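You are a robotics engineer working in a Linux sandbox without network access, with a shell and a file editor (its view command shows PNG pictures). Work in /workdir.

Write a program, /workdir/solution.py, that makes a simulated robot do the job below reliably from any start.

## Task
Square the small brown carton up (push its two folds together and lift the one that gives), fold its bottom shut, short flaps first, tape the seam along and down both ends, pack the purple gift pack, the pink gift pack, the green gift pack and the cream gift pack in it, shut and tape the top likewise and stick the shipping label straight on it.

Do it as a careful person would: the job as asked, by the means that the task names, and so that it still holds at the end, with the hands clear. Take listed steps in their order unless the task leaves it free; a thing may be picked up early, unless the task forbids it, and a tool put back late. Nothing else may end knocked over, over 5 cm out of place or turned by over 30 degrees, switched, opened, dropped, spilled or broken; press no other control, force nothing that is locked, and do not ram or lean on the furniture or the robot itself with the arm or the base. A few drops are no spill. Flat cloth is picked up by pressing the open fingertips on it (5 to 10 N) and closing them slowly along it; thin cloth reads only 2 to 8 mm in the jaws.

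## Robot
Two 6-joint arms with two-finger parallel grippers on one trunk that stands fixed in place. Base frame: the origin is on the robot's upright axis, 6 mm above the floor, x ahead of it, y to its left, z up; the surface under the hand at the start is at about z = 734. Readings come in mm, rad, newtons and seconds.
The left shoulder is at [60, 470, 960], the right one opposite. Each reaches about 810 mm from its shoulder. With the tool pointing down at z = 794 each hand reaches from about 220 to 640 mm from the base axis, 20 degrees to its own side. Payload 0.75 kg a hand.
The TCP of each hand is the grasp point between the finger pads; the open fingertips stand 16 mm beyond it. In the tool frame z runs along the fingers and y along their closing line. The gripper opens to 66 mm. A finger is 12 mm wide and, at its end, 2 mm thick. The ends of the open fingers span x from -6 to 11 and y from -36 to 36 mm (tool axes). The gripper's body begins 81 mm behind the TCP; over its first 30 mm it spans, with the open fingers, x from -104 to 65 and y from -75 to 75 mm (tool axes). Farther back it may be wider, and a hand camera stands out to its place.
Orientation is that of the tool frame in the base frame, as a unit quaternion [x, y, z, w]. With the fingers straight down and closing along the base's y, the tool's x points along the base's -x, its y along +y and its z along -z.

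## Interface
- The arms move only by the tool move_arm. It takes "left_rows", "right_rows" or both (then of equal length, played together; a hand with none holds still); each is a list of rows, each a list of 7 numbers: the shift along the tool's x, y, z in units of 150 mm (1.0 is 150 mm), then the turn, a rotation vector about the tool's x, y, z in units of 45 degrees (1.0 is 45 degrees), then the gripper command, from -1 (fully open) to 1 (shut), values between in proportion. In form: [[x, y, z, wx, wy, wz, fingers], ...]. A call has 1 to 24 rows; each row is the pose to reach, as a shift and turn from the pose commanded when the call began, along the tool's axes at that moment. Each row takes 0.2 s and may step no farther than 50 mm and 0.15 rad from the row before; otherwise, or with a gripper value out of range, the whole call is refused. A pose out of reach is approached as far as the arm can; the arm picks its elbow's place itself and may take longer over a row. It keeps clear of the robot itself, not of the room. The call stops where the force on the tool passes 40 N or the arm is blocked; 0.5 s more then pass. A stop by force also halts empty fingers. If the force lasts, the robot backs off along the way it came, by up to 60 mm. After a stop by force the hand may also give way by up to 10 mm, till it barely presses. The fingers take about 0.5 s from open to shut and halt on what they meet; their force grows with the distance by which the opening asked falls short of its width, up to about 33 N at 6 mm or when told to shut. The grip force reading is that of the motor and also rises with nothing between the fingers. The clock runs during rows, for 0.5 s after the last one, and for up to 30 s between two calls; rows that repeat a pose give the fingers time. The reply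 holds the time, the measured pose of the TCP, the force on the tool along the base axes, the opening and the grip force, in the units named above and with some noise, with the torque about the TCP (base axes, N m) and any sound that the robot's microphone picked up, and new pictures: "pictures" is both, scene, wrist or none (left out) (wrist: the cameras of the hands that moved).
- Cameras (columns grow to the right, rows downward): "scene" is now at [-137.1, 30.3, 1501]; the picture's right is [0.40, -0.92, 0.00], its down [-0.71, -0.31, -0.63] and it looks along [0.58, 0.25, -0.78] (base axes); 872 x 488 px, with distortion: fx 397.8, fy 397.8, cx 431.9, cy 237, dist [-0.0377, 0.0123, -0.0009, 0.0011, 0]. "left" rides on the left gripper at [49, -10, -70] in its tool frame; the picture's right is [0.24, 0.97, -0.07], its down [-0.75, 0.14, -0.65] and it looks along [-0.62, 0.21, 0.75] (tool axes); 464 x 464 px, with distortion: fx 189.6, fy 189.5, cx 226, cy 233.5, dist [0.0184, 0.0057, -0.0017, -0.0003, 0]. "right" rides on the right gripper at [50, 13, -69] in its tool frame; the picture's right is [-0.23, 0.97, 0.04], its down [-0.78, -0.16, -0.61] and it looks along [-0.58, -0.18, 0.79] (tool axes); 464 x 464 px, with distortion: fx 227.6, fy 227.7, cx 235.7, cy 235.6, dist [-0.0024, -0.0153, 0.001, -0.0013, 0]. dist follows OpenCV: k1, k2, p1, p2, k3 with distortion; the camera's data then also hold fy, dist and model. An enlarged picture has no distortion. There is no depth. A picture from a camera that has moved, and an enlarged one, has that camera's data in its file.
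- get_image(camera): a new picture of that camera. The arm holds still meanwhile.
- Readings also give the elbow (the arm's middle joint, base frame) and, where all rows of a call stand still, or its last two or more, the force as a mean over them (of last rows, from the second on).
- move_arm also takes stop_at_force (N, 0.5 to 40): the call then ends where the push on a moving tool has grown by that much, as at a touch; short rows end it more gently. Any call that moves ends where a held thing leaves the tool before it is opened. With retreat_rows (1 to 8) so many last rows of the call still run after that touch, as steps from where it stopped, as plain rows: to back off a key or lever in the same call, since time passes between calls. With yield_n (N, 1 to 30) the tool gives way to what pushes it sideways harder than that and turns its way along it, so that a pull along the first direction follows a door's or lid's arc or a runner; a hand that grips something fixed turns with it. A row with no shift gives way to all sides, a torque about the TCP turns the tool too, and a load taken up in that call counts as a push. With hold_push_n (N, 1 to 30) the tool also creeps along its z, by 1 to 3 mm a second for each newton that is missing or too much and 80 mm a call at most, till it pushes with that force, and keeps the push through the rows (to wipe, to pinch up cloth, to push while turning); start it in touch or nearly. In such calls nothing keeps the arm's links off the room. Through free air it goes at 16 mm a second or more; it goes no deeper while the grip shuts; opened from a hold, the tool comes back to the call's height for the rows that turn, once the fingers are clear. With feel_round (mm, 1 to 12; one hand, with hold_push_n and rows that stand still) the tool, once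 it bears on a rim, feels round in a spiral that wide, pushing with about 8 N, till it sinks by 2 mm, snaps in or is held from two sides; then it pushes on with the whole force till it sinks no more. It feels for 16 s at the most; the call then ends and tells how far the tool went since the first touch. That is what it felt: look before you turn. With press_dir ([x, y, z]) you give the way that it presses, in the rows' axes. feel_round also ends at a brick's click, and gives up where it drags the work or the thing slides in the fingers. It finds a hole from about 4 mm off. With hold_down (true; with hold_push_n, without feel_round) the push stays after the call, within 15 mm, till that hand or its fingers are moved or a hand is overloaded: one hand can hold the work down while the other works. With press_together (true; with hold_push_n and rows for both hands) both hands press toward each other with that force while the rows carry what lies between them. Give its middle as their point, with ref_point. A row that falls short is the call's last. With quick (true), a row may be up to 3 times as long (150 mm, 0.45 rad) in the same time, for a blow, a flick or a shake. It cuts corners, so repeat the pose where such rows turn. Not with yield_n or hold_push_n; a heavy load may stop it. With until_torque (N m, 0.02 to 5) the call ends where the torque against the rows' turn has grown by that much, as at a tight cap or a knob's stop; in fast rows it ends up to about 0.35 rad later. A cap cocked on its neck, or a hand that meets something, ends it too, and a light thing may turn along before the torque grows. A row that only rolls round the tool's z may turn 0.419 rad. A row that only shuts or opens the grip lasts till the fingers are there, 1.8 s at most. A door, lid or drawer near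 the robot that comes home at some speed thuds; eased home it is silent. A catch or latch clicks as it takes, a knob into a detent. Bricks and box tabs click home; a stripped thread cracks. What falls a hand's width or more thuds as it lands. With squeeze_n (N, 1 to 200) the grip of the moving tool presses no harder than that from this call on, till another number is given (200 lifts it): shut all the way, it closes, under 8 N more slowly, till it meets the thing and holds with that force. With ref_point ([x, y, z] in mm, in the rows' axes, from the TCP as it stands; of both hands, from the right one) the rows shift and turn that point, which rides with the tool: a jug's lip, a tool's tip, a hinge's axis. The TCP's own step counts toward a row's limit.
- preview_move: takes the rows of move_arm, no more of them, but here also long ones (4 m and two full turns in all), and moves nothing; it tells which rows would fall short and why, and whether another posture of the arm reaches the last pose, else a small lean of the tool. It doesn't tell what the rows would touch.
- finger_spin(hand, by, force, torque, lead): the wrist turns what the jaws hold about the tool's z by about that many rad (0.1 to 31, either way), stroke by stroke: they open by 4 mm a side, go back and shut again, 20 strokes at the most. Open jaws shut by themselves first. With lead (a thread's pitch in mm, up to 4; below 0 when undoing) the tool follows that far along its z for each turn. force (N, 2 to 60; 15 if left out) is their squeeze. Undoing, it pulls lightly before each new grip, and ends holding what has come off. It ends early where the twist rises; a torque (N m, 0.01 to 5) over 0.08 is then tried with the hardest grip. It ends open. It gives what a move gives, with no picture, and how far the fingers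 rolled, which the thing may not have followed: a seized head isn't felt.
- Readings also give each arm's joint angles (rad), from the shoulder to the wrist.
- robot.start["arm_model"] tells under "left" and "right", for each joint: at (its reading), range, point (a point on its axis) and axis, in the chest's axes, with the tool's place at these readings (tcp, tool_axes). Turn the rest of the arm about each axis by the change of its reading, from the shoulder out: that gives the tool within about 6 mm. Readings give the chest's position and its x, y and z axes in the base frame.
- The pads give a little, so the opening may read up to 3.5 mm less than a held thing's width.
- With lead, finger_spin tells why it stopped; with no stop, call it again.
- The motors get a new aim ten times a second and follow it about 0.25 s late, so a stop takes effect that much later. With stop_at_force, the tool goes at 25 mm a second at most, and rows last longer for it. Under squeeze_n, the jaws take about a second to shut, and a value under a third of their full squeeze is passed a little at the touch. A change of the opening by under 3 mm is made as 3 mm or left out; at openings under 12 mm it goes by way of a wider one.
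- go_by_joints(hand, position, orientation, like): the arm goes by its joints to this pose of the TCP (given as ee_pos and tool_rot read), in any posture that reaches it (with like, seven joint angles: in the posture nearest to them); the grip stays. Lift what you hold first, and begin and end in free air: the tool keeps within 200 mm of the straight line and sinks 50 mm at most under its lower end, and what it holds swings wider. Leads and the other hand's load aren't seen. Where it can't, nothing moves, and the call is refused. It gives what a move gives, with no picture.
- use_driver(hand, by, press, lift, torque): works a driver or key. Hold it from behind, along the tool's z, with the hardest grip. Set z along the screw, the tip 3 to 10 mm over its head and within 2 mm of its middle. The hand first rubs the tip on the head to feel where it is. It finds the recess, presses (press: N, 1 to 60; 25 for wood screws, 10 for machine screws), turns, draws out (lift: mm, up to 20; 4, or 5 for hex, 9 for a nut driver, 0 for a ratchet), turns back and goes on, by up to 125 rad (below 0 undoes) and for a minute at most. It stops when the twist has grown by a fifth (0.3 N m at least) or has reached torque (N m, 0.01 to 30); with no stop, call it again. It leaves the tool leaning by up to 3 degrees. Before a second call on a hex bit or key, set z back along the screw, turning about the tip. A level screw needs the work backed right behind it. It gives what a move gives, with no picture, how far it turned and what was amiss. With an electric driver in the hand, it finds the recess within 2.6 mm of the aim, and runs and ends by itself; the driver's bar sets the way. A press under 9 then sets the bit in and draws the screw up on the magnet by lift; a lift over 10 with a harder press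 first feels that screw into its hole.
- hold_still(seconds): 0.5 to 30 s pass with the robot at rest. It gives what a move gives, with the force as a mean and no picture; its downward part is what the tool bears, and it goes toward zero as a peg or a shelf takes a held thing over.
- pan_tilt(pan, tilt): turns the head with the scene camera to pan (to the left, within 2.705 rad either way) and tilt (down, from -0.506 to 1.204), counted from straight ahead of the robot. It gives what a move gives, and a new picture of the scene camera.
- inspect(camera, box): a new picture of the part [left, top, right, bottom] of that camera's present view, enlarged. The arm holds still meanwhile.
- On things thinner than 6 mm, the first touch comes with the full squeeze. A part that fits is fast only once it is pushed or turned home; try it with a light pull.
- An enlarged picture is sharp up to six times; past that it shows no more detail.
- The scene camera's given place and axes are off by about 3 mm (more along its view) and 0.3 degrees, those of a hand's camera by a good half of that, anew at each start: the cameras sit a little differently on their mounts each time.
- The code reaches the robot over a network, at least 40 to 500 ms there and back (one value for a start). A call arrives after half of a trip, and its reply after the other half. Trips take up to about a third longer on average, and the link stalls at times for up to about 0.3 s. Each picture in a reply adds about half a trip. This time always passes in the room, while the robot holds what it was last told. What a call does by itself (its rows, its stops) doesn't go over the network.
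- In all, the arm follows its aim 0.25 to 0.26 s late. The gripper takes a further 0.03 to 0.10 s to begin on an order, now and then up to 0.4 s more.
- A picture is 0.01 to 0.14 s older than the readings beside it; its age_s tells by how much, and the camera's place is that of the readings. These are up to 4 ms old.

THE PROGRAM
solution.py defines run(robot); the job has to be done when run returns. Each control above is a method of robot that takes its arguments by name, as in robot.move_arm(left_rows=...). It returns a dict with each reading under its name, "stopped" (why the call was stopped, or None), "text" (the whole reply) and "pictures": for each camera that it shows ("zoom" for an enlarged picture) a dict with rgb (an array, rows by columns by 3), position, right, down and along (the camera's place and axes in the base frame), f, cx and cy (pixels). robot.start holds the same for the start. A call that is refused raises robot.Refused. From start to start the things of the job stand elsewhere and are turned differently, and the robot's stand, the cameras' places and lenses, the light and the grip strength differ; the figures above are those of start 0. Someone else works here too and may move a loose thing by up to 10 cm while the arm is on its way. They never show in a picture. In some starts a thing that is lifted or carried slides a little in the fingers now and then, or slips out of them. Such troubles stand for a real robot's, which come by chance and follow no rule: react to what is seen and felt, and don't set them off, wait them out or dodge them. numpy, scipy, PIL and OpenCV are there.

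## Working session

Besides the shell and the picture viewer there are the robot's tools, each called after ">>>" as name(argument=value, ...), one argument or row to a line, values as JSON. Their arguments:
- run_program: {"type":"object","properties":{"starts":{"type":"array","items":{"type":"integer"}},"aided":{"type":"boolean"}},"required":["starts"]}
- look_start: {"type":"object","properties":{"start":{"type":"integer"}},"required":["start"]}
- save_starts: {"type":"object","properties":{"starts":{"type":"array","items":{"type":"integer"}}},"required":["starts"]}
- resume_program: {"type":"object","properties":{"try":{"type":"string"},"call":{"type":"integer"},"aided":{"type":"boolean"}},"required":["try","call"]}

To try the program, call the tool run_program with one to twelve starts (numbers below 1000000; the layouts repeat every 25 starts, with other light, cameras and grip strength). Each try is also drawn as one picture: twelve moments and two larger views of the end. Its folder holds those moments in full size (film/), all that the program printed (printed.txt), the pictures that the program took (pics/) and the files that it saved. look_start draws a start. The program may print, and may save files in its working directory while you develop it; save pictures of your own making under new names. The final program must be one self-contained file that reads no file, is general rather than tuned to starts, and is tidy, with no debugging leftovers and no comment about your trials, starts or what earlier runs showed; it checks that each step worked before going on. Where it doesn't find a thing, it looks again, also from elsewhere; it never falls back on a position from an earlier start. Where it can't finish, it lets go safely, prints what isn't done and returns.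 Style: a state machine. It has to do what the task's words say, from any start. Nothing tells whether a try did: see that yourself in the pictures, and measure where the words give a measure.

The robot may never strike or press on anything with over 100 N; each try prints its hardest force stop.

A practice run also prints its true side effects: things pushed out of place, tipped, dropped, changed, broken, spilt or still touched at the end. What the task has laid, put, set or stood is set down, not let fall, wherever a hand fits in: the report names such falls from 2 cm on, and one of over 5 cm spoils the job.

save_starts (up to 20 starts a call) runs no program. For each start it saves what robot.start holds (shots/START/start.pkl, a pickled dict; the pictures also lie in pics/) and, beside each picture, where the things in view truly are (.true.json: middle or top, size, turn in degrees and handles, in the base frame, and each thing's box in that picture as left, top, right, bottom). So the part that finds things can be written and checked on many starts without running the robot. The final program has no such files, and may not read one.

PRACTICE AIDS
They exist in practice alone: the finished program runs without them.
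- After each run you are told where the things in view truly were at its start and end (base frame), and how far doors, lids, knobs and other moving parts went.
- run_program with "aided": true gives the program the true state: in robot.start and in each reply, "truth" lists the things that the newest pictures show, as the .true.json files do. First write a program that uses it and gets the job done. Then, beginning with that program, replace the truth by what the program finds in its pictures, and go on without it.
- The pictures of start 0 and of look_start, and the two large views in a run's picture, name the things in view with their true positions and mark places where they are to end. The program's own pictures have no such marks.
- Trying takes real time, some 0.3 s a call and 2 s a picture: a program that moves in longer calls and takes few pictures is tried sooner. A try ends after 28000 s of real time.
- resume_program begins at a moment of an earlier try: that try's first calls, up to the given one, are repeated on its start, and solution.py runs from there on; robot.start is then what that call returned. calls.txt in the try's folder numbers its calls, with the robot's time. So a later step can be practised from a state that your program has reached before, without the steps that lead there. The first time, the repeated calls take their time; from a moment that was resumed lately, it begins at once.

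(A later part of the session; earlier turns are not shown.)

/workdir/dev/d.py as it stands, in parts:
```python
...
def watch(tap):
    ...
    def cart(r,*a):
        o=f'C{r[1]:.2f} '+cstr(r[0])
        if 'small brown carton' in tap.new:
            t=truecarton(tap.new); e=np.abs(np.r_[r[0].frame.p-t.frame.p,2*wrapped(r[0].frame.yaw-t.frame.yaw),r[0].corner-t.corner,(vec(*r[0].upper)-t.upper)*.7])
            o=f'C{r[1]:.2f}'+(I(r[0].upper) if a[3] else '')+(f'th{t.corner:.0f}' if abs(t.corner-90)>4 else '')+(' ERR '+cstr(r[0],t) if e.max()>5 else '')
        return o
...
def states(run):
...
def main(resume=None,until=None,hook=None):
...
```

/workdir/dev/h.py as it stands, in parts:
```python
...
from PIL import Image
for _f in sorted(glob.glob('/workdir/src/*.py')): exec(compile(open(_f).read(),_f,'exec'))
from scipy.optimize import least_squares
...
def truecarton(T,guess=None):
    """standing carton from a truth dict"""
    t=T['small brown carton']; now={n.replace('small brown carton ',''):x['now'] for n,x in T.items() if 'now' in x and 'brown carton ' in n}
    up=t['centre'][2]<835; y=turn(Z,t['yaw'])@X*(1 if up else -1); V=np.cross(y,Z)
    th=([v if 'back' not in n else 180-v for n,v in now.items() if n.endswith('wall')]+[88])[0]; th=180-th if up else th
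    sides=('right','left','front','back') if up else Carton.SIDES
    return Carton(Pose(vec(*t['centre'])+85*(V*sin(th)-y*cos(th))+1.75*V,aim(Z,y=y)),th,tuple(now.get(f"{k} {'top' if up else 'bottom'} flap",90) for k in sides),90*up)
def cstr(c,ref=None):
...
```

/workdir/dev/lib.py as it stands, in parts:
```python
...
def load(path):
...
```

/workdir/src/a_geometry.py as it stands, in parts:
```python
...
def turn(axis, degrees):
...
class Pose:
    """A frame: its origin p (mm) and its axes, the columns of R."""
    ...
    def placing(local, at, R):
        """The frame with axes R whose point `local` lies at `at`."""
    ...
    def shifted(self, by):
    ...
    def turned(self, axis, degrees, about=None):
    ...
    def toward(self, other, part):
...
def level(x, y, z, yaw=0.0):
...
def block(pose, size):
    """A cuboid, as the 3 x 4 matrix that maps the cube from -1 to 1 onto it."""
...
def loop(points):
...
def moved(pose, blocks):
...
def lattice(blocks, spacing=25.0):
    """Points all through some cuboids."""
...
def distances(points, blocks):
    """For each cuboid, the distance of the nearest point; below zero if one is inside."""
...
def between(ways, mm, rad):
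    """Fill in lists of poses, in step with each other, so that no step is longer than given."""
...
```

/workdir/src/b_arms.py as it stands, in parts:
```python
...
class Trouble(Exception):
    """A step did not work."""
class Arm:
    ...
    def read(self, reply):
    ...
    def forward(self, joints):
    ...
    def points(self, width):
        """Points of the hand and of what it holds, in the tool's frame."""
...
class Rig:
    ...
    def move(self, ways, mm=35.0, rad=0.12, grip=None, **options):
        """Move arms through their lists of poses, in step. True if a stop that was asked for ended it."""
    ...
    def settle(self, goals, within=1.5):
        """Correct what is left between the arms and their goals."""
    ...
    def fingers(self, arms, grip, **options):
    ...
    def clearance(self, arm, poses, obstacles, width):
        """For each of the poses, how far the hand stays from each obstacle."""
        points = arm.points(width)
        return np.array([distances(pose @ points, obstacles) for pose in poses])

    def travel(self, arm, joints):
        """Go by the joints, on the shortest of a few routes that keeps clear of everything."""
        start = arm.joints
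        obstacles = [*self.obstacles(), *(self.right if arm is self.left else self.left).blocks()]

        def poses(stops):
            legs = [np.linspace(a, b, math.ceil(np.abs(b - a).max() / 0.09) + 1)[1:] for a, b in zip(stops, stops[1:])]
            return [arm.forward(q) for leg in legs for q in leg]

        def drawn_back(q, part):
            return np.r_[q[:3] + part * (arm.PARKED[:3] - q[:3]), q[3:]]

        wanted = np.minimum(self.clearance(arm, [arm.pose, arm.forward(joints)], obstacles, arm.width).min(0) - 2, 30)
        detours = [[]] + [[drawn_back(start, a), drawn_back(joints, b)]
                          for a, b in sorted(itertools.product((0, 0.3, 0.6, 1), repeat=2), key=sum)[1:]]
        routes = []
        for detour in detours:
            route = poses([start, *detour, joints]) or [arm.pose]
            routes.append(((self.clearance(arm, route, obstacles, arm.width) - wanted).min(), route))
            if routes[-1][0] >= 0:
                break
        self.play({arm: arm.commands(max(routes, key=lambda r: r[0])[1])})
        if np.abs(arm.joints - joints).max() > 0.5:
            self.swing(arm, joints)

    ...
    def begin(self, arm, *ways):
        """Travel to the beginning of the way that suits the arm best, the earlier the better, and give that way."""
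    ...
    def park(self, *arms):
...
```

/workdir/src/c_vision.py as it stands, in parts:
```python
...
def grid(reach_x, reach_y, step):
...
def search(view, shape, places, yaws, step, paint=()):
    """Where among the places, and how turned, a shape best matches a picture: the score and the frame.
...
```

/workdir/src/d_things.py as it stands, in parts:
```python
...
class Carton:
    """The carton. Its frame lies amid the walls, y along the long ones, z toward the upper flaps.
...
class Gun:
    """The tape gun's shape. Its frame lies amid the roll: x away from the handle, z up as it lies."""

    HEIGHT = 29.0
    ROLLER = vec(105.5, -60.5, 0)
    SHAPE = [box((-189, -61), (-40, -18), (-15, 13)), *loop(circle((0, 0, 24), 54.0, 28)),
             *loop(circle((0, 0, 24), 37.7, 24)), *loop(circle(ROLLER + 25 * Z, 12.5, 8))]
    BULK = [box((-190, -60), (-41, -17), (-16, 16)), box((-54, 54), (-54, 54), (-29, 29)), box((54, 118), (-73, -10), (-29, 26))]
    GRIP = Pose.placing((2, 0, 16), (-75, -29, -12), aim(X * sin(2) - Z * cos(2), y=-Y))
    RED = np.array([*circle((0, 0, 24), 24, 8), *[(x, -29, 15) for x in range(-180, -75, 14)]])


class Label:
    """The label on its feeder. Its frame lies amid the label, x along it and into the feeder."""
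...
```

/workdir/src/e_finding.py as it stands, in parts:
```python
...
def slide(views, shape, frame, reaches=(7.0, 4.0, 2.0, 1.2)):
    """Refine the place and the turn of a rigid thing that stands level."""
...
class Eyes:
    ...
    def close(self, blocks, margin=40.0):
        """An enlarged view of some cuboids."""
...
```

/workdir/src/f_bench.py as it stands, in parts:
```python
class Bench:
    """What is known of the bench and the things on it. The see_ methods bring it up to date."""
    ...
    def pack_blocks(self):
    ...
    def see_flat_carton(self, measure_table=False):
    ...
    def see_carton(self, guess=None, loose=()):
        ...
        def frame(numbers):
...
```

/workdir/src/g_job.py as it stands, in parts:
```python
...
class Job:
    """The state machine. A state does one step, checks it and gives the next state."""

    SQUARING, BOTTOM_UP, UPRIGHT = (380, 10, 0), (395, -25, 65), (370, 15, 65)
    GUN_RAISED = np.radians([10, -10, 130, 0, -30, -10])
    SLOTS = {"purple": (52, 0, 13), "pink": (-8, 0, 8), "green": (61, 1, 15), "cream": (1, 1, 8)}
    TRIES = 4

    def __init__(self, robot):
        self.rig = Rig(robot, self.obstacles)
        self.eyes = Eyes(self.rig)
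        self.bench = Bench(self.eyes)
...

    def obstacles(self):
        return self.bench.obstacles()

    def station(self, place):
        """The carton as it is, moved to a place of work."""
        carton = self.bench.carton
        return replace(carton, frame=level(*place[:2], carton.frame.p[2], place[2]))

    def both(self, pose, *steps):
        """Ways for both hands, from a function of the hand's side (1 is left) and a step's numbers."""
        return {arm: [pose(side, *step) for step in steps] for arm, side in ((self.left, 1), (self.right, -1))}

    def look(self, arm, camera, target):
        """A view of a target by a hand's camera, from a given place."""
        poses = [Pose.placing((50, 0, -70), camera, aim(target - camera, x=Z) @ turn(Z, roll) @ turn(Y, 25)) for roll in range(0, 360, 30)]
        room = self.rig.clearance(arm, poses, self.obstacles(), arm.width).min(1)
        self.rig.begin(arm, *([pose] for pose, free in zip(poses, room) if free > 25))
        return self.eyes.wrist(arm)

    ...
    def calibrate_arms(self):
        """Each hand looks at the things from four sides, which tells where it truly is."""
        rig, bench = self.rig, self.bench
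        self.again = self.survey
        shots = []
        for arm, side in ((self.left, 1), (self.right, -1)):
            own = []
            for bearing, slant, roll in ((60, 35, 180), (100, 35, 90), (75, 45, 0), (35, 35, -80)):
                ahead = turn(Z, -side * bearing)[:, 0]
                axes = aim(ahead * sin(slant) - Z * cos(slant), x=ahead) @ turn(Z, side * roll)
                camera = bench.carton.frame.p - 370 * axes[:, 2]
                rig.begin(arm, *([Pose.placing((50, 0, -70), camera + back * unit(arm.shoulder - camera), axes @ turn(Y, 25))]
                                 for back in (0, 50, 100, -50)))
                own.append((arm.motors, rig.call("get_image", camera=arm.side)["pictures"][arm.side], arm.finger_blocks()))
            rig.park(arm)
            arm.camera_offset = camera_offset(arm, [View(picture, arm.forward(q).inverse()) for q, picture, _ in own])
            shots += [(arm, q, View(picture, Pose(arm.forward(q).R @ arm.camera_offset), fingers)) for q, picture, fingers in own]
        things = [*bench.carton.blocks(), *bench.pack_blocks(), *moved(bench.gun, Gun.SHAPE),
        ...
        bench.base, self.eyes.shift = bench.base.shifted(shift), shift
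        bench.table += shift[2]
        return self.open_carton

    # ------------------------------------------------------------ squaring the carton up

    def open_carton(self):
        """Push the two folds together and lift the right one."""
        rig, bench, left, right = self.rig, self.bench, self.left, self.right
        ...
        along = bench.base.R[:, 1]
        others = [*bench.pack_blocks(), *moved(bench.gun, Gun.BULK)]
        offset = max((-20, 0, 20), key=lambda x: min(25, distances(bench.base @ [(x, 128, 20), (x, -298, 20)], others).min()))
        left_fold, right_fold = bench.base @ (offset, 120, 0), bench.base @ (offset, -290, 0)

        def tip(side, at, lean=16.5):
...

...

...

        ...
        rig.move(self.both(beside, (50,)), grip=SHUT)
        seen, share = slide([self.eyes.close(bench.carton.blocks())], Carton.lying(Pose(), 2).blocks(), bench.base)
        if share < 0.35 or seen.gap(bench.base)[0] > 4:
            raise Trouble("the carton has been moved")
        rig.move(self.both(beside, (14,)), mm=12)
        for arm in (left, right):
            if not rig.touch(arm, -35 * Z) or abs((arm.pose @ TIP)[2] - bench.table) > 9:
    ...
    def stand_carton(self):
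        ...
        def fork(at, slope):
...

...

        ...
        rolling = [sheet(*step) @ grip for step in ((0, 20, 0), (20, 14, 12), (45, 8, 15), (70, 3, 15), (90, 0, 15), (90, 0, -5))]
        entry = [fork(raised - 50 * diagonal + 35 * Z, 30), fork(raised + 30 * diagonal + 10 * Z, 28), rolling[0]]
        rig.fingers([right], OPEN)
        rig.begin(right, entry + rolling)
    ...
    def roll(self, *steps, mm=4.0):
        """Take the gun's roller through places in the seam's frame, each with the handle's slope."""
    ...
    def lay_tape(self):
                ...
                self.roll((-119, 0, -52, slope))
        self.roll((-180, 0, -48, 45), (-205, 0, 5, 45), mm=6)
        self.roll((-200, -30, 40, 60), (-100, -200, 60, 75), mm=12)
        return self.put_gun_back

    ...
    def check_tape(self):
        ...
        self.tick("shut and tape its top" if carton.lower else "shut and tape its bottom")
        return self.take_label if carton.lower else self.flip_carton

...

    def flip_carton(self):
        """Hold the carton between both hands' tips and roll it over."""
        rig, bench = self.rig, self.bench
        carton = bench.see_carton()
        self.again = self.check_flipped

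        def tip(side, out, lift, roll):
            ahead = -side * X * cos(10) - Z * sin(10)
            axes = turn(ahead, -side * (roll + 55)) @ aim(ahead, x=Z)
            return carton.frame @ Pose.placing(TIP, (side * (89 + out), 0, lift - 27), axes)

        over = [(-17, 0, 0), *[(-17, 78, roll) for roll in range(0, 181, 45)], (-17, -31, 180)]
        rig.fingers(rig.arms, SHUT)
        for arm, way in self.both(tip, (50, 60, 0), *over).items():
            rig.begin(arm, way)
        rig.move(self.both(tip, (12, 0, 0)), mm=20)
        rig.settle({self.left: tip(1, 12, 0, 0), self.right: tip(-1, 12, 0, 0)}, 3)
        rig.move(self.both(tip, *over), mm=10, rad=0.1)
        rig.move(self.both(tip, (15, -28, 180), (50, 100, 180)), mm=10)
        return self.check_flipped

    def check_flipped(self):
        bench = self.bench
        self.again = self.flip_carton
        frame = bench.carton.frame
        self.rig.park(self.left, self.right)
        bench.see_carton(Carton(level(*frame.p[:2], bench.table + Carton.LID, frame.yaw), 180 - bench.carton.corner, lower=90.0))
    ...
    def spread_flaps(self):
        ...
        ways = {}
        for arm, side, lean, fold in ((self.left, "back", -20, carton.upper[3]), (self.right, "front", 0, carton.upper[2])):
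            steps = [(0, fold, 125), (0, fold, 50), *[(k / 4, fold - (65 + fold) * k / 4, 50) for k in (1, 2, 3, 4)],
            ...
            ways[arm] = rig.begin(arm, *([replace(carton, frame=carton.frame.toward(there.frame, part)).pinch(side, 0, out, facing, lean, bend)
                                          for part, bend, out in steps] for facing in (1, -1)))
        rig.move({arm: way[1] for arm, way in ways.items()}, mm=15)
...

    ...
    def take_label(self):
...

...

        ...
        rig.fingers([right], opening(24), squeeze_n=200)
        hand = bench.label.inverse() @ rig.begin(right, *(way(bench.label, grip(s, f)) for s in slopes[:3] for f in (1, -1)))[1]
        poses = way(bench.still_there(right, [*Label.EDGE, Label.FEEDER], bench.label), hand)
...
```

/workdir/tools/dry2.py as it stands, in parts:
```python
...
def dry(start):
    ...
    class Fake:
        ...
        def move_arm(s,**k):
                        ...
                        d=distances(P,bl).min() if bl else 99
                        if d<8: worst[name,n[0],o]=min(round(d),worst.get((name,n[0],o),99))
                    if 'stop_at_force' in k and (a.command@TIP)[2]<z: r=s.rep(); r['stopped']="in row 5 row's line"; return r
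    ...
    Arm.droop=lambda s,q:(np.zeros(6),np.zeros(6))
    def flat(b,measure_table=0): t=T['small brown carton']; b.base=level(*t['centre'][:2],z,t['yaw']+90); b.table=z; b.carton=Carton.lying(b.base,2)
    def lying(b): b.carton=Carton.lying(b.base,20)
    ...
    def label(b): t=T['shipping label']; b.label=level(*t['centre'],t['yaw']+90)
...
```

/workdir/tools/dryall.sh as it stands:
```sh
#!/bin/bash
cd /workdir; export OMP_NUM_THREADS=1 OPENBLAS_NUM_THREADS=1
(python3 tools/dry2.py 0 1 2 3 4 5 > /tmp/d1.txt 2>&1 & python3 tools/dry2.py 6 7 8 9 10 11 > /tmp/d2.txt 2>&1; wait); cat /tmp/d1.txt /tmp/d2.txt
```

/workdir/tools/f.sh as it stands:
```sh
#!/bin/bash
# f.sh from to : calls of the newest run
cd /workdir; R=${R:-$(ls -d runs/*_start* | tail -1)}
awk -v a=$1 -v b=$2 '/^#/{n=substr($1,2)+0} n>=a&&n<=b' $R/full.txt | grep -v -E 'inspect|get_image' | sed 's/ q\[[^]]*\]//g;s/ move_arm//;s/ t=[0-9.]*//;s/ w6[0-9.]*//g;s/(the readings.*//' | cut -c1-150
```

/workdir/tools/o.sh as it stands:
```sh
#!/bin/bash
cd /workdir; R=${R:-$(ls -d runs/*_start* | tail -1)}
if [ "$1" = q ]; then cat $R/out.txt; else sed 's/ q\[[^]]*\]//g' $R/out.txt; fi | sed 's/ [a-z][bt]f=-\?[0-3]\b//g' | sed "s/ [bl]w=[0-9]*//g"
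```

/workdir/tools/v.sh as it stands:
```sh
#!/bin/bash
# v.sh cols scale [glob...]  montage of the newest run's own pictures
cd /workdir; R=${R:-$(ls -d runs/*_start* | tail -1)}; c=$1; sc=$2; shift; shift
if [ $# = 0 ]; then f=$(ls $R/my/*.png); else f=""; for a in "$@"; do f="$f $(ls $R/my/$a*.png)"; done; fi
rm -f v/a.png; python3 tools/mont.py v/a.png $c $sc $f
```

View /workdir/v/a.png

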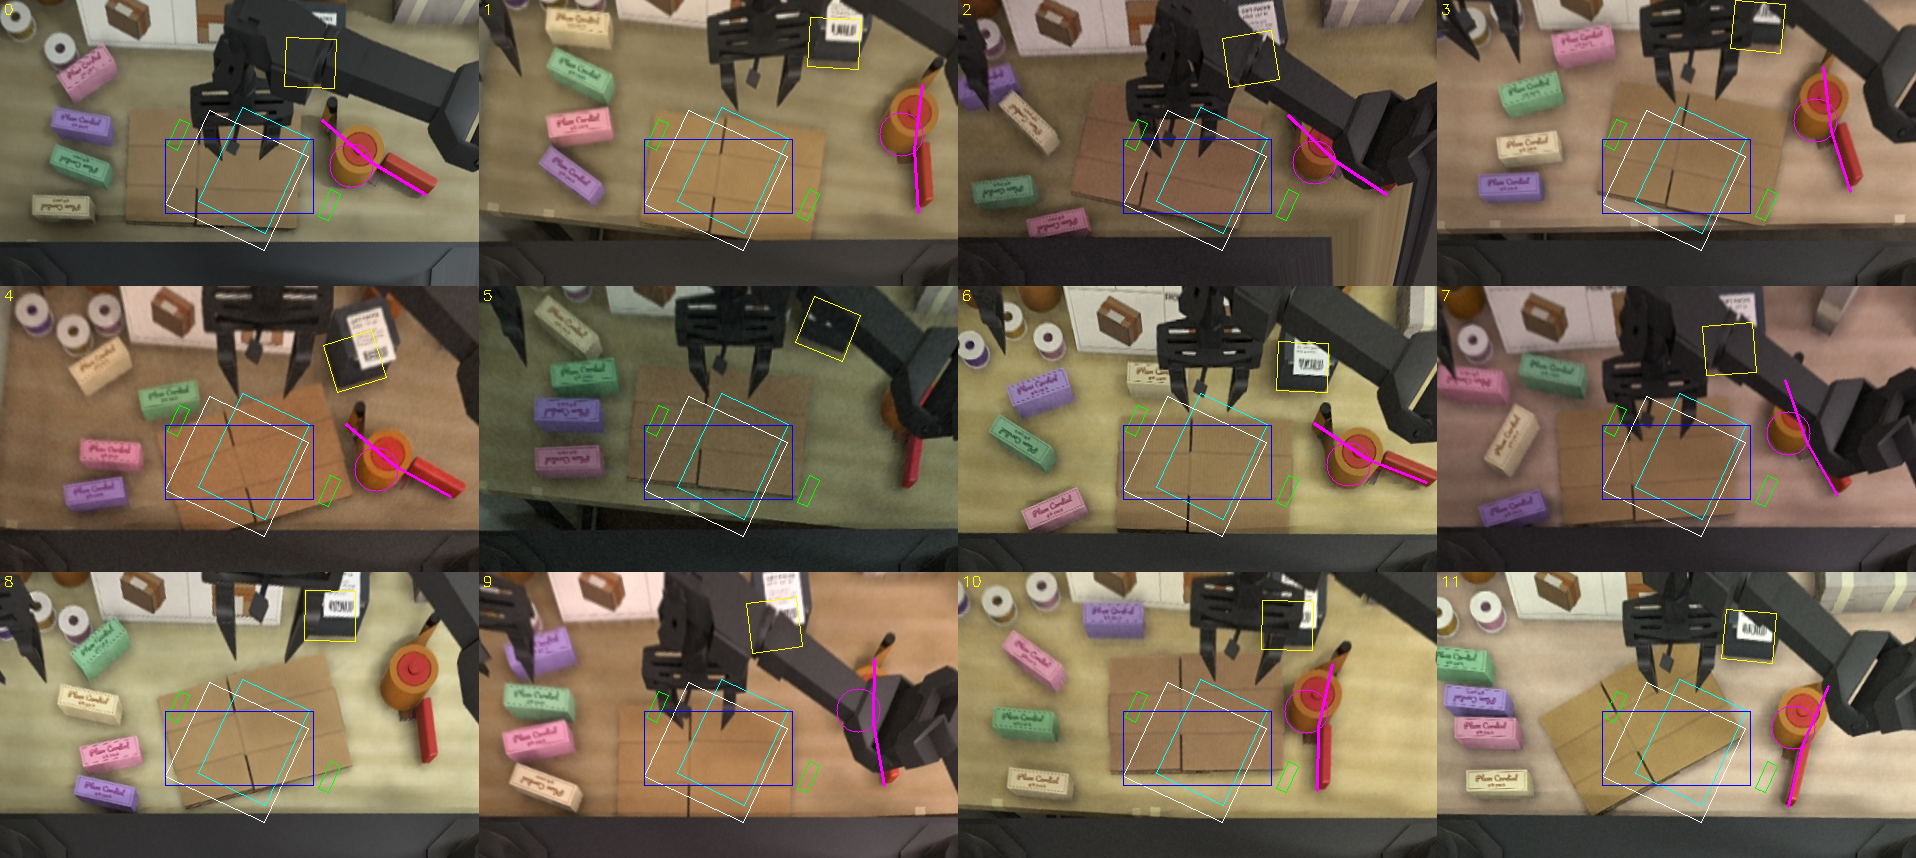

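```bash
cd /workdir && cat > tools/ed.py <<'E'
def sub(p,*pairs):
    p=[f for f in __import__('glob').glob('/workdir/src/'+p+'*.py')][0] if len(p)==1 else '/workdir/'+p
    s=open(p).read()
    for a,b in zip(pairs[::2],pairs[1::2]):
        if s.count(a)!=1: print('!!',s.count(a),'matches:',a[:70]); continue
        s=s.replace(a,b)
    open(p,'w').write(s)
def fn(p,name,new):
    """replace a whole def"""
    import re
    p=[f for f in __import__('glob').glob('/workdir/src/'+p+'*.py')][0]; s=open(p).read()
    m=re.search(r'^( *)def '+name+r'\(.*?\n(?=\n+(?:\1\S|\S)|\n*\Z)',s,re.S|re.M)
    s=s[:m.start()]+(new.strip('\n')+'\n' if new else '')+s[m.end()+(0 if new else 1):]; open(p,'w').write(s)
E
cat > tools/show.py <<'E'
import re,sys,glob
s=''.join(open(f).read() for f in sorted(glob.glob('/workdir/src/*.py')))
for name in sys.argv[1:]: print(re.search(r'^( *)def '+name+r'\(.*?\n(?=\n+(?:\1\S|\S)|\n*\Z)',s,re.S|re.M).group(0))
E
python3 - <<'E'
import sys; sys.path.insert(0,'tools'); from ed import *
sub('d',"box((-54, 54), (-54, 54), (-29, 29)), box((54, 118), (-73, -10), (-29, 26))]",
 "box((40, 105), (-60, -20), (-29, 26)), box((93, 118), (-73, -48), (-29, 26)),\n            *(block(level(0, 0, 0, yaw), (108, 45, 58)) for yaw in (0, 45, 90, 135))]")
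sub('f','''    def obstacles(self):
        blocks = [self.PLATFORM, self.SIDE_WALL, box((100, 1000), (-900, 900), (600, self.table)), *self.pack_blocks()]
        if self.carton:
            blocks += self.carton.blocks()
        if self.gun:
            blocks += moved(self.gun, Gun.BULK)
        if self.label:
            back_row = box((self.label.p[0] + 130, 1200), (-900, 900), (600, self.table + 330))
            blocks += [*moved(self.label, Label.FEEDER), back_row]
        return blocks
''','''    def neighbours(self):
        """Cuboids for all that stands round the carton."""
        blocks = [self.PLATFORM, self.SIDE_WALL, *self.pack_blocks()]
        if self.gun:
            blocks += moved(self.gun, Gun.BULK)
        if self.label:
            back_row = box((self.label.p[0] + 130, 1200), (-900, 900), (600, self.table + 330))
            blocks += [*moved(self.label, Label.FEEDER), back_row]
        return blocks

    def obstacles(self):
        top = box((100, 1000), (-900, 900), (600, self.table))
        return [top, *self.neighbours(), *(self.carton.blocks() if self.carton else [])]

    def roomiest(self, liked, frames, points):
        """Of the frames, the one nearest to `liked` that keeps these points of it clear of the neighbours."""
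        neighbours = self.neighbours()
        return max(frames, key=lambda f: min(12, distances(f @ points, neighbours).min()) - vec(*f.gap(liked)) @ (0.1, 20))
''')
sub('g','''        bench.table += shift[2]
        return self.open_carton
''','''        bench.table += shift[2]
        return self.place_carton
''','''    def open_carton(self):
''','''    def place_carton(self):
        """Slide the flat carton under two fingertips to where the hands have room beside its folds."""
        rig, bench = self.rig, self.bench
        bench.see_flat_carton()
        base, neighbours = bench.base, bench.neighbours()
        sheet = lattice(loop([(137, 122, 5), (137, -292, 5), (-137, -292, 5), (-137, 122, 5)]))
        hands = lattice([box((-40, 0), (130, 165), (35, 35)), box((-50, 10), (-355, -300), (55, 55))])
        liked = level(*self.OPENING, bench.table)
        frames = [liked.shifted(by).turned(Z, yaw) for by in grid(30, 80, 10) for yaw in range(-8, 13, 4)]
        least = min(5, distances(base @ sheet, neighbours).min())
        frames = [f for f in frames if distances(base.toward(f, 0.5) @ sheet, neighbours).min() >= least]
        there = bench.roomiest(liked, [base, *frames], np.concatenate([sheet, hands]))
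        if np.abs(there @ sheet - base @ sheet).max() < 12 or self.failures["place_carton", len(self.to_do)] > 1:
            return self.open_carton

        def tip(side, part, height):
            return base.toward(there, part) @ Pose.placing(TIP, (0, 110 * side - 85, height), aim(-Z, x=-X))

        for arm, way in self.both(tip, (0, 70), (0, 0), (1, 0)).items():
            rig.begin(arm, way)
        rig.move(self.both(tip, (0, 25)), grip=SHUT)
        self.check_flat_carton()
        rig.move(self.both(tip, (0, -2), (0.5, -2), (1, -2)), mm=7)
        rig.move(self.both(tip, (1, 70)))
        rig.park(*rig.arms)
        bench.see_flat_carton()
        if np.abs(there @ sheet - bench.base @ sheet).max() > 20:
            raise Trouble("the carton did not slide with the hands")
        return self.open_carton

    def check_flat_carton(self):
        bench = self.bench
        seen, share = slide([self.eyes.close(bench.carton.blocks())], Carton.lying(Pose(), 2).blocks(), bench.base)
        if share < 0.35 or seen.gap(bench.base)[0] > 4:
            raise Trouble("the carton has been moved")

    def open_carton(self):
''','''        others = [*bench.pack_blocks(), *moved(bench.gun, Gun.BULK)]
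        offset = max((-20, 0, 20), key=lambda x: min(25, distances(bench.base @ [(x, 128, 20), (x, -298, 20)], others).min()))
        left_fold, right_fold = bench.base @ (offset, 120, 0), bench.base @ (offset, -290, 0)
''','''        left_fold, right_fold = bench.base @ (-20, 120, 0), bench.base @ (-20, -290, 0)
''','''        seen, share = slide([self.eyes.close(bench.carton.blocks())], Carton.lying(Pose(), 2).blocks(), bench.base)
        if share < 0.35 or seen.gap(bench.base)[0] > 4:
            raise Trouble("the carton has been moved")
        rig.move(self.both(beside, (14,)), mm=12)
''','''        self.check_flat_carton()
        rig.move(self.both(beside, (14,)), mm=12)
''',
"    SQUARING, BOTTOM_UP, UPRIGHT = (380, 10, 0), (395, -25, 65), (370, 15, 65)","    OPENING, SQUARING, BOTTOM_UP, UPRIGHT = (380, 90), (380, 10, 0), (395, -25, 65), (378, 14, 65)",
'''        self.roll((-180, 0, -48, 45), (-205, 0, 5, 45), mm=6)
        self.roll((-200, -30, 40, 60),''','''        self.roll((-160, 0, -46, 45), (-178, 0, 10, 45), mm=6)
        self.roll((-185, -30, 45, 60),''',
'''        for arm, side, lean, fold in ((self.left, "back", -20, carton.upper[3]), (self.right, "front", 0, carton.upper[2])):''',
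'''        for arm, side, fold in ((self.left, "back", carton.upper[3]), (self.right, "front", carton.upper[2])):''',
"for part, bend, out in steps] for facing in (1, -1)))","for part, bend, out in steps] for lean in (0, -10, 10, -20, 20) for facing in (1, -1)))",
"for s in slopes[:3] for f","for s in slopes for f")
fn('g','flip_carton','''
    def flip_carton(self):
        """Hold the carton between both hands' tips and roll it over."""
        rig, bench = self.rig, self.bench
        carton = bench.see_carton()
        self.again = self.check_flipped

        def tip(side, out, lift, roll, frame=carton.frame):
            ahead = -side * X * cos(10) - Z * sin(10)
            axes = turn(ahead, -side * (roll + 55)) @ aim(ahead, x=Z)
            return frame @ Pose.placing(TIP, (side * (89 + out), 0, lift - 27), axes)

        bulk = [tip(side, out, -28, 180, Pose()) @ self.left.points(0) for side in (1, -1) for out in (-10, 20)]
        bulk.append(lattice([box((-89, 89), (-124, 124), (-120, -120))]))
        there = bench.roomiest(carton.frame, [carton.frame.shifted(by) for by in grid(40, 50, 10)], np.concatenate(bulk))
        over = [(-17, 0, 0), *[(-17, 78, roll) for roll in range(0, 181, 45)], (-17, 30, 180, there), (-17, -31, 180, there)]
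        rig.fingers(rig.arms, SHUT)
        for arm, way in self.both(tip, (50, 60, 0), *over).items():
            rig.begin(arm, way)
        rig.move(self.both(tip, (12, 0, 0)), mm=20)
        rig.settle({self.left: tip(1, 12, 0, 0), self.right: tip(-1, 12, 0, 0)}, 3)
        rig.move(self.both(tip, *over), mm=10, rad=0.1)
        bench.carton = replace(carton, frame=there)
        rig.move(self.both(tip, (15, -28, 180, there), (50, 100, 180, there)), mm=10)
        return self.check_flipped
''')
sub('tools/dry2.py',"b.base=level(*t['centre'][:2],z,t['yaw']+90);","b.base=T.get('moved') or level(*t['centre'][:2],z,t['yaw']+90);")
E
cat >> tools/drymore.py <<'E'
if not hasattr(Bench,'room0'): Bench.room0=Bench.roomiest
def _r(b,liked,frames,points,T=T,worst=worst):
    f=b.room0(liked,frames,points); T.setdefault('moved',f); worst['at',I([*f.p[:2],f.yaw]),'']=round(distances(f@points,b.neighbours()).min()); return f
Bench.roomiest=_r
E
tools/dryall.sh
```

```text
0 330 at/[360,120,-8]/:12 at/[365,-5,65]/:16 pack_gift/l/carton:1 lay_tape/r/plat:7 take_label/r/carton:0
1 330 at/[380,90,0]/:20 at/[395,-25,65]/:44 pack_gift/l/carton:1
2 332 at/[370,110,-8]/:14 at/[375,-15,65]/:15 pack_gift/l/carton:1 lay_tape/r/plat:4 take_label/r/carton:-2
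3 331 at/[380,90,0]/:35 at/[395,-25,65]/:48 pack_gift/l/carton:1
4 330 at/[350,110,4]/:2 open_carton/l/pack:-2 stand_carton/r/gun:-6 at/[355,-25,65]/:6 flip_carton/r/gun:8 pack_gift/l/carton:1 take_label/r/feed:7 stick_label/r/limit:[76,42,58,-44,99,177]
5 334 at/[380,90,0]/:22 at/[395,-25,65]/:45 pack_gift/l/carton:1
6 325 at/[380,90,0]/:19 stand_carton/r/gun:-1 at/[385,-25,65]/:15 pack_gift/l/carton:-2
7 330 at/[370,110,0]/:15 at/[395,-25,65]/:16 pack_gift/l/carton:1 take_label/r/carton:8
8 328 at/[380,60,0]/:14 at/[395,-25,65]/:45 pack_gift/l/carton:1 lay_tape/r/plat:3
9 331 at/[380,90,0]/:45 at/[395,-25,65]/:54 pack_gift/l/carton:1 take_label/r/carton:-1
10 334 at/[380,110,0]/:15 stand_carton/r/gun:3 at/[395,-15,65]/:13 pack_gift/l/carton:1
  NOREACH place_carton right -0.15 [48,42,11,0,53,19] [51,79,85,0,96,55] d [637,633,486]
11 330 at/[380,100,-4]/:12 place_carton/r/limit:[48,71,27,0,82,26] stand_carton/r/gun:-1 at/[385,-15,65]/:12 pack_gift/l/carton:1 take_label/r/carton:-2
```

```bash
cd /workdir && python3 - <<'E'
import sys; sys.path.insert(0,'tools'); from ed import *
sub('g',"(0, 110 * side - 85, height)","(-35, 160 * side - 85, height)",
'''        entry = [fork(raised - 50 * diagonal + 35 * Z, 30), fork(raised + 30 * diagonal + 10 * Z, 28), rolling[0]]
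''','''        for slope in (28, 35, 42, 48):
            entry = [fork(raised - 50 * diagonal + 35 * Z, slope), fork(raised + (23 + slope / 4) * diagonal + 10 * Z, slope), rolling[0]]
            if rig.clearance(right, entry, bench.neighbours(), 66).min() > 6:
                break
''',"(378, 14, 65)","(384, 14, 65)")
sub('b','''        """For each of the poses, how far the hand stays from each obstacle."""
        points = arm.points(width)
        return np.array([distances(pose @ points, obstacles) for pose in poses])''','''        """How far the hand stays from each obstacle on its way through the poses."""
        points = arm.points(width)
        return np.min([distances(pose @ points, obstacles) for pose in [poses[0], *between({arm: poses}, 30.0, 0.2)[arm]]], axis=0)''',
"wanted = np.minimum(self.clearance(arm, [arm.pose, arm.forward(joints)], obstacles, arm.width).min(0) - 2, 30)",
"ends = [self.clearance(arm, [pose], obstacles, arm.width) for pose in (arm.pose, arm.forward(joints))]\n        wanted = np.minimum(np.min(ends, axis=0) - 2, 30)")
sub('g','''        room = self.rig.clearance(arm, poses, self.obstacles(), arm.width).min(1)
        self.rig.begin(arm, *([pose] for pose, free in zip(poses, room) if free > 25))''','''        self.rig.begin(arm, *([pose] for pose in poses if self.rig.clearance(arm, [pose], self.obstacles(), arm.width).min() > 25))''')
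sub('tools/dry2.py',"if d<8: worst[name,n[0],o]=min(round(d),worst.get((name,n[0],o),99))","if d<8: o+=str([x.lineno for x in traceback.extract_stack() if x.name==name][0]); worst[name,n[0],o]=min(round(d),worst.get((name,n[0],o),99))")
E
tools/dryall.sh; cat > solution.py <<'E'
import sys; sys.path.insert(0,'/workdir/dev')
from d import *
run=main()
E
```

```text
0 329 at/[360,120,-8]/:12 at/[365,-5,65]/:16 pack_gift/l/carton623:1 pack_gift/l/carton628:3 pack_gift/l/carton632:3 take_label/r/carton654:1 take_label/r/carton656:2 take_label/r/carton657:0
1 329 at/[380,90,0]/:20 at/[395,-25,65]/:44 pack_gift/l/carton623:1 pack_gift/l/carton628:4 pack_gift/l/carton632:4
2 331 at/[370,110,-8]/:14 at/[375,-15,65]/:15 pack_gift/l/carton623:1 pack_gift/l/carton628:3 pack_gift/l/carton632:3 take_label/r/carton654:-1 take_label/r/carton656:1 take_label/r/carton657:0
3 330 at/[380,90,0]/:35 at/[395,-25,65]/:48 pack_gift/l/carton623:1 pack_gift/l/carton628:4 pack_gift/l/carton632:4
4 329 at/[350,110,4]/:2 open_carton/l/pack181:6 open_carton/l/pack184:4 open_carton/l/pack194:7 open_carton/l/pack200:-2 at/[355,-25,65]/:6 flip_carton/r/gun542:8 pack_gift/l/carton623:1 pack_gift/l/carton628:1 pack_gift/l/carton632:1 take_label/r/feed654:7 stick_label/r/limit:[75,42,57,-44,99,177]
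5 335 at/[380,90,0]/:22 at/[395,-25,65]/:45 pack_gift/l/carton623:1 pack_gift/l/carton628:3 pack_gift/l/carton632:3
6 324 at/[380,90,0]/:19 at/[385,-25,65]/:15 pack_gift/l/carton623:1 pack_gift/l/carton628:2 pack_gift/l/carton632:2 pack_gift/l/carton603:-1 pack_gift/l/carton605:-2 pack_gift/l/carton606:1 pack_gift/l/carton610:-2 pack_gift/l/carton617:0
7 329 at/[370,110,0]/:15 at/[395,-25,65]/:16 pack_gift/l/carton623:1 pack_gift/l/carton628:3 pack_gift/l/carton632:3 take_label/r/feed654:8
8 327 at/[380,60,0]/:14 at/[395,-25,65]/:45 pack_gift/l/carton623:1 pack_gift/l/carton628:3 pack_gift/l/carton632:3
9 329 at/[380,90,0]/:45 at/[395,-25,65]/:54 pack_gift/l/carton623:1 pack_gift/l/carton628:2 pack_gift/l/carton632:2 take_label/r/carton652:0 take_label/r/carton654:-1 take_label/r/carton656:1 take_label/r/carton657:-1
10 333 at/[380,110,0]/:15 at/[395,-15,65]/:13 pack_gift/l/carton623:1 pack_gift/l/carton628:3 pack_gift/l/carton632:3
11 329 at/[380,100,-4]/:12 at/[385,-15,65]/:12 pack_gift/l/carton623:1 pack_gift/l/carton628:2 pack_gift/l/carton632:2 take_label/r/carton652:4 take_label/r/carton654:-1 take_label/r/carton656:-1 take_label/r/carton657:-1
```

>>> run_program(
  starts=[1],
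  aided=true,
)

```text
start 1: the program ran to its end; ended at 827 s after 357 calls; force stops 1, the hardest at 40 N; side effects: pack purple on the floor; pack purple was dropped, not set down; pack cream was dropped, not set down; cream gift pack was let fall 8 cm into its place; picture: runs/085_start1/film.png
truly, at the start (base frame, mm): small brown carton middle [378.0, 60.0, 737.0], turned -99.0 degrees; purple gift pack middle [364.0, 347.0, 752.0], turned -127.0 degrees; small brown carton inside top [334.0, 67.0, 824.0], turned -99.0 degrees; pink gift pack middle [479.0, 327.0, 752.0], turned -82.0 degrees; green gift pack middle [597.0, 325.0, 752.0], turned -115.0 degrees; cream gift pack middle [710.0, 328.0, 752.0], turned -96.0 degrees; shipping label middle [672.0, -265.0, 811.0], turned -93.0 degrees; small brown carton back wall middle [352.0, -108.0, 747.0], turned to 178.0 degrees (shut 90.0, open 0.0); small brown carton back bottom flap middle [260.0, -94.0, 747.0], turned to 0.0 degrees (shut 90.0, open 0.0); small brown carton back top flap middle [445.0, -122.0, 747.0], turned to 0.0 degrees (shut 90.0, open 0.0); small brown carton left wall middle [383.0, 95.0, 744.0], turned to 2.0 degrees (shut 90.0, open 0.0); small brown carton front bottom flap middle [285.0, 74.0, 737.0], turned to 0.0 degrees (shut 90.0, open 0.0); small brown carton front top flap middle [471.0, 46.0, 737.0], turned to 0.0 degrees (shut 90.0, open 0.0); small brown carton left bottom flap middle [294.0, 108.0, 744.0], turned to 0.0 degrees (shut 90.0, open 0.0); small brown carton left top flap middle [472.0, 81.0, 744.0], turned to 0.0 degrees (shut 90.0, open 0.0); red tape gun middle [443.0, -438.0, 765.0], turned 4.0 degrees
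truly, at the end (base frame, mm): small brown carton middle [470.0, -176.0, 788.0], turned 125.0 degrees; pink gift pack middle [533.0, -125.0, 755.0], turned -144.0 degrees; green gift pack middle [494.0, -66.0, 759.0], turned -147.0 degrees; cream gift pack middle [470.0, 53.0, 752.0], turned -142.0 degrees; shipping label middle [672.0, -265.0, 811.0], turned -93.0 degrees; red tape gun middle [444.0, -437.0, 765.0], turned 13.0 degrees; small brown carton front top flap middle [464.0, -180.0, 881.0], turned to -9.0 degrees (shut 90.0, open 0.0)
truly, parts that move: small brown carton back wall turns from 90 (shut) to 0 (open) degrees: 178 at the start, 70 to 178 on the way, 91.9 at the end; small brown carton back bottom flap turns from 90 (shut) to 0 (open) degrees: 0 at the start, -3.9 to 90.2 on the way, 90 at the end; small brown carton back top flap turns from 90 (shut) to 0 (open) degrees: 0 at the start, -42.4 to 0.7 on the way, -26.5 at the end; small brown carton left wall turns from 90 (shut) to 0 (open) degrees: 2 at the start, 2 to 110 on the way, 88.1 at the end; small brown carton front bottom flap turns from 90 (shut) to 0 (open) degrees: 0 at the start, -3.7 to 90.3 on the way, 90 at the end; small brown carton front top flap turns from 90 (shut) to 0 (open) degrees: 0 at the start, -43.5 to 4.4 on the way, -9 at the end; small brown carton left bottom flap turns from 90 (shut) to 0 (open) degrees: 0 at the start, -1.8 to 156.9 on the way, 89.7 at the end; small brown carton left top flap turns from 90 (shut) to 0 (open) degrees: 0 at the start, -0.1 to 16.3 on the way, 16.3 at the end
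```

```bash
cd /workdir && tools/o.sh
```

```text
@0 survey F6 2s #6f0.48 #8p0.44 #10p0.42 #12p0.50 #14p0.34 #16g0.75 #17S0.78[6,1,0] #18l0.69 #19S0.74[5,2,0]
@19 calibrate_arms F6 4s #39cal0.59 [-0.7 -1.4 1.3 3.1 -2.  2. ] [ 0.2 1. -1.1 -2.1 1.8 -1.9][-4,1,3] #40f0.49
@41 place_carton F16 2s #42f0.48 #47S0.60[-1,1,2] #52f0.49
@53 open_carton F34 1s #54f0.49 #59S0.66[-1,2,2]
@85 check_opened F5 1s #88Ly0.66 th19[-1,1,2]
@88 stand_carton F7 0s
@95 check_standing F4 2s #97C0.60th15 ERR [0,2,3] yaw0.8 th-0.3 [9,-1,-1,-88]
@97 square_carton F16 1s #102C0.70th15
@107 fold_bottom_short_flaps F11 0s
check_bottom_short_flaps: the short flaps do not stay down
@112 check_bottom_short_flaps F13 0s #115C0.69[87,81,-3,0] ERR [1,2,3] yaw0.4 th0.1 [1,0,-93,-90]
@117 fold_bottom_short_flaps F14 0s
@125 check_bottom_short_flaps F11 0s #128C0.69[93,93,-2,-1] ERR [0,2,3] yaw0.6 th0.1 [1,1,-92,-91]
@128 turn_carton F12 1s #129C0.72 ERR [1,2,3] yaw0.6 th0.1 [2,2,-93,-90] #137C0.66
@137 fold_bottom_long_flaps F10 1s #138C0.66[90,93,-1,0] #150C0.52[90,91,89,26] ERR [0,2,3] yaw0.2 th-0.1 [1,1,1,-22]
@150 hold_lid F17 0s #162C0.60[90,90,88,90]
@162 take_gun F18 1s #164g0.76 #165S0.79[-191,-159,-43] #168S0.78[2,-4,3]
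@175 lay_tape F17 0s #177H0.82[0,-1,-6][0,-1,0]rollerErr[3,-4,-1]
@197 put_gun_back F17 1s #208g0.76 #209S0.80[2,0,3]
@209 check_tape F9 0s #210C0.55[91,85,91,98] ERR [0,2,3] yaw0.3 th-0.1 [1,-5,0,8]
@215 flip_carton F20 1s #216C0.57
@228 check_flipped F7 0s #233C0.74 ERR [0,2,3] yaw0.6 th0.0 [-91,-89,0,-89]
@233 spread_flaps F10 1s #234C0.73[-1,1,-1,1] ERR [0,2,3] yaw0.6 th-0.0 [-91,-89,0,-89] #246C0.75[-1,1,-29,-27] ERR [2,1,3] yaw-0.1 th0.2 [-91,-89,-2,0]
@246 pack_gift F10 1s #247C0.76 ERR [1,1,3] yaw-0.1 th0.3 [-91,-89,-2,0] #248p0.41 #252S0.56[4,2,8] #258H0.80[5,1,-1][0,0,2][5,9,9]
   #268 L602 !! heard: thud, thud
@264 pack_gift F11 1s #265C0.75 ERR [0,1,4] yaw-0.1 th0.1 [-91,-89,-2,0] #266p0.39 #270S0.78[-1,-2,6] #276H0.80[11,0,-1][0,-1,0][5,7,9]
@280 pack_gift F10 1s #281C0.75 ERR [1,1,4] yaw-0.1 th0.2 [-91,-89,-2,0] #282p0.49 #286S0.83[1,-3,7] #293H0.73[5,0,0][1,0,0][3,4,7]
@297 pack_gift F13 1s #298C0.74 ERR [1,0,4] yaw-0.1 th0.2 [-92,-89,-2,0] #299p0.31 #303S0.70[3,-9,6] #310H0.51[8,0,-4][0,-14,1][2,-2,17]
   #338 L383 !! stopped in row 8 (right hand): the force on the tool passed its limit at 40 N 
fold_top_flaps: stopped in row 8 (right hand): the force on the tool passed its limit at 40 N (the readings are from after the stop)
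   #342 L47 !! heard: thud
@316 fold_top_flaps F27 3s #317C0.73[-2,1,-29,-26] ERR [1,1,4] yaw-0.1 th0.2 [-92,-89,-2,0] #330C0.33[107,83,-28,-26] ERR [-66,37,4] yaw0.2 th2.1 [96,67,-2,0] #331C0.57[105,87,-28,-26] ERR [-4,3,4] yaw0.9 th1.1 [94,71,-1,0]
fold_top_flaps: the left hand does not reach there
@344 fold_top_flaps F5 3s #345C0.16[111,69,-25,-24] ERR [-55,110,4] yaw20.5 th2.2 [21,-21,-16,-114] #346C0.64[83,83,-9,-27] ERR [0,1,4] yaw-0.1 th-0.3 [-7,-7,0,-117]
fold_top_flaps: the left hand does not reach there
@349 fold_top_flaps F5 1s #350C0.65[79,80,-9,-27] ERR [0,1,4] yaw-0.2 th-0.2 [-11,-10,0,-117]
fold_top_flaps: the left hand does not reach there
@353 fold_top_flaps F4 1s #354C0.66[79,81,-9,-27] ERR [0,1,4] yaw-0.2 th-0.2 [-11,-9,0,-117]
@357 END ['shut and tape its top', 'stick the label on']
```

```bash
cd /workdir && python3 - <<'E'
import sys; sys.path.insert(0,'tools'); from ed import *
sub('dev/h.py',"""flap",90) for k in sides)""","""flap",g) for k,g in zip(sides,guess.upper if guess else (90,)*4))""")
sub('dev/d.py',"t=truecarton(tap.new);","t=truecarton(tap.new,r[0]);")
E
tools/f.sh 248 268; tools/f.sh 300 342
```

```text
#250 L602 l p[282,473,1081] F[4,0,2]
#251 L603 l p[355,335,821] F[1,1,2]
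#253 L605 l p[365,337,769] F[0,0,2]
#254 L606 l p[365,338,767] F[2,-2,2] w48.5
#255 L610 l p[346,346,824] F[4,-2,-4] w48.5
#256 L617 l p[350,19,964] F[-6,7,-2] w48.5
#257 L618 l p[353,19,884] F[-5,7,-2] w48.1
#259 L623 l p[331,25,780] F[-1,2,3] w48.1
#260 L624 l p[331,25,780] F[-4,6,3] w48.1
#261 L624 l p[330,24,780] F[1,0,2] w48.1
#262 L628 l p[328,24,779] F[0,0,4] w52.2
#263 L632 l p[354,21,965] F[6,-8,-1] w52.2
#264 L633 l p[282,471,1078] F[4,0,2] w52.2
#268 L602 l p[282,472,1078] F[4,0,1]
   !! ['heard: thud, thud']
#301 L602 l p[280,473,1080] F[4,0,1]
#302 L603 l p[702,315,821] F[-12,2,2]
#304 L605 l p[711,304,774] F[-1,1,2]
#305 L606 l p[712,303,774] F[-5,2,6] w55.5
#306 L610 l p[691,308,827] F[12,-3,-4] w52.2
#307 L617 l p[425,152,1049] F[-6,4,-4] w52.2
#308 L617 l p[378,9,964] F[-7,7,-3] w52.2
#309 L618 l p[382,9,885] F[-7,7,-1] w52.2
#311 L623 l p[377,2,820] F[-1,-1,3] w52.2
#312 L624 l p[377,2,820] F[1,0,4] w52.2
#313 L624 l p[377,2,820] F[-6,9,2] w52.2
#314 L628 l p[377,2,820] F[-5,8,4] w52.5
#315 L632 l p[379,7,964] F[7,-8,0] w52.5
#316 L633 l p[282,472,1077] F[5,1,1] w52.5
#318 L365 l p[282,473,1077] F[4,0,0] w50.0 r p[279,-471,1078] F[0,0,-5] w0.0
#319 L367 l p[281,138,982] F[-2,3,0] w50.0
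#320 L367 l p[259,107,969] F[-3,5,-1] w50.0
#321 L367 r p[512,-54,971] F[-10,-7,-2] w0.0
#322 L368 l p[263,105,913] F[-1,0,2] w47.4 r p[509,-50,911] F[5,3,3] w0.0
#323 L370 l p[340,71,863] F[-1,2,6] w47.4 r p[435,-18,856] F[1,2,3] w0.0
#324 L371 l p[342,71,855] F[-6,8,6] w47.4 r p[446,-16,835] F[-6,-6,1] w0.0
#325 L372 l p[343,71,855] F[-5,6,10] w47.4
#326 L372 l p[343,71,855] F[-4,7,12] w47.0
#327 L372 l p[344,70,855] F[-4,7,14] w47.0
#328 L373 r p[488,-11,808] F[-8,-8,0] w0.0
#329 L374 r p[361,-159,972] F[5,5,0] w0.0
#332 L378 l p[439,27,870] F[-2,1,10] w47.4
#333 L378 l p[439,27,858] F[-2,1,10] w47.4
#334 L379 l p[440,26,856] F[-2,1,13] w47.0
#335 L381 r p[364,-193,920] F[4,4,-1] w0.0
#336 L382 r p[388,-167,919] F[-2,-13,20]
#337 L383 r p[419,-94,888] F[-13,-19,15]
#338 L383 r p[427,-86,874] F[-1,-2,2]
   !! ['stopped in row 8 (right hand): the force on the tool passed its limit at 40 N 
#339 L47 r p[427,-86,874] F[0,-2,2]
#340 L49 r p[416,-106,953] F[5,6,-2]
#341 L50 r p[283,-472,1079] F[5,1,1]
#342 L47 l p[454,37,858] F[1,-1,4]
   !! ['heard: thud']
```

View /workdir/runs/085_start1/film.png

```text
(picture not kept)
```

```bash
cd /workdir && ls runs/085_start1/my/ | grep png | awk '$1>="177"' | tr '\n' ' '; python3 - <<'E'
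exec(open('tools/k.py').read())
from d import states
j=pickle.loads(states('085')[246]); print(j.bench.pack_size, j.bench.table)
print({n:t['size'] for n,t in json.load(open('runs/085_start1/my/248_scene.json'))['truth'].items() if 'size' in t})
E
tools/v.sh 3 0.62 177 210 213 258 298 310
```

```text
177_right.png 208_scene.png 209_zoom.png 210_zoom.png 213_right.png 216_zoom.png 233_zoom.png 234_zoom.png 246_zoom.png 247_zoom.png 248_scene.png 249_zoom.png 252_left.png 258_left.png 265_zoom.png 266_scene.png 267_zoom.png 270_left.png 276_left.png 281_zoom.png 282_scene.png 283_zoom.png 286_left.png 293_left.png 298_zoom.png 299_scene.png 300_zoom.png 303_left.png 310_left.png 317_zoom.png 330_zoom.png 331_zoom.png 345_zoom.png 346_zoom.png 350_zoom.png 354_zoom.png [138.5  44.5  35.8] 738.8993764361317
{'small brown carton': [240.0, 101.0, 4.0], 'purple gift pack': [143.0, 49.0, 32.0], 'small brown carton inside': [228.0, 158.0], 'pink gift pack': [143.0, 49.0, 32.0], 'green gift pack': [143.0, 49.0, 32.0], 'cream gift pack': [143.0, 49.0, 32.0], 'shipping label': [76.0, 114.0, 0.0], 'red tape gun': [307.0, 125.0, 58.0]}
```

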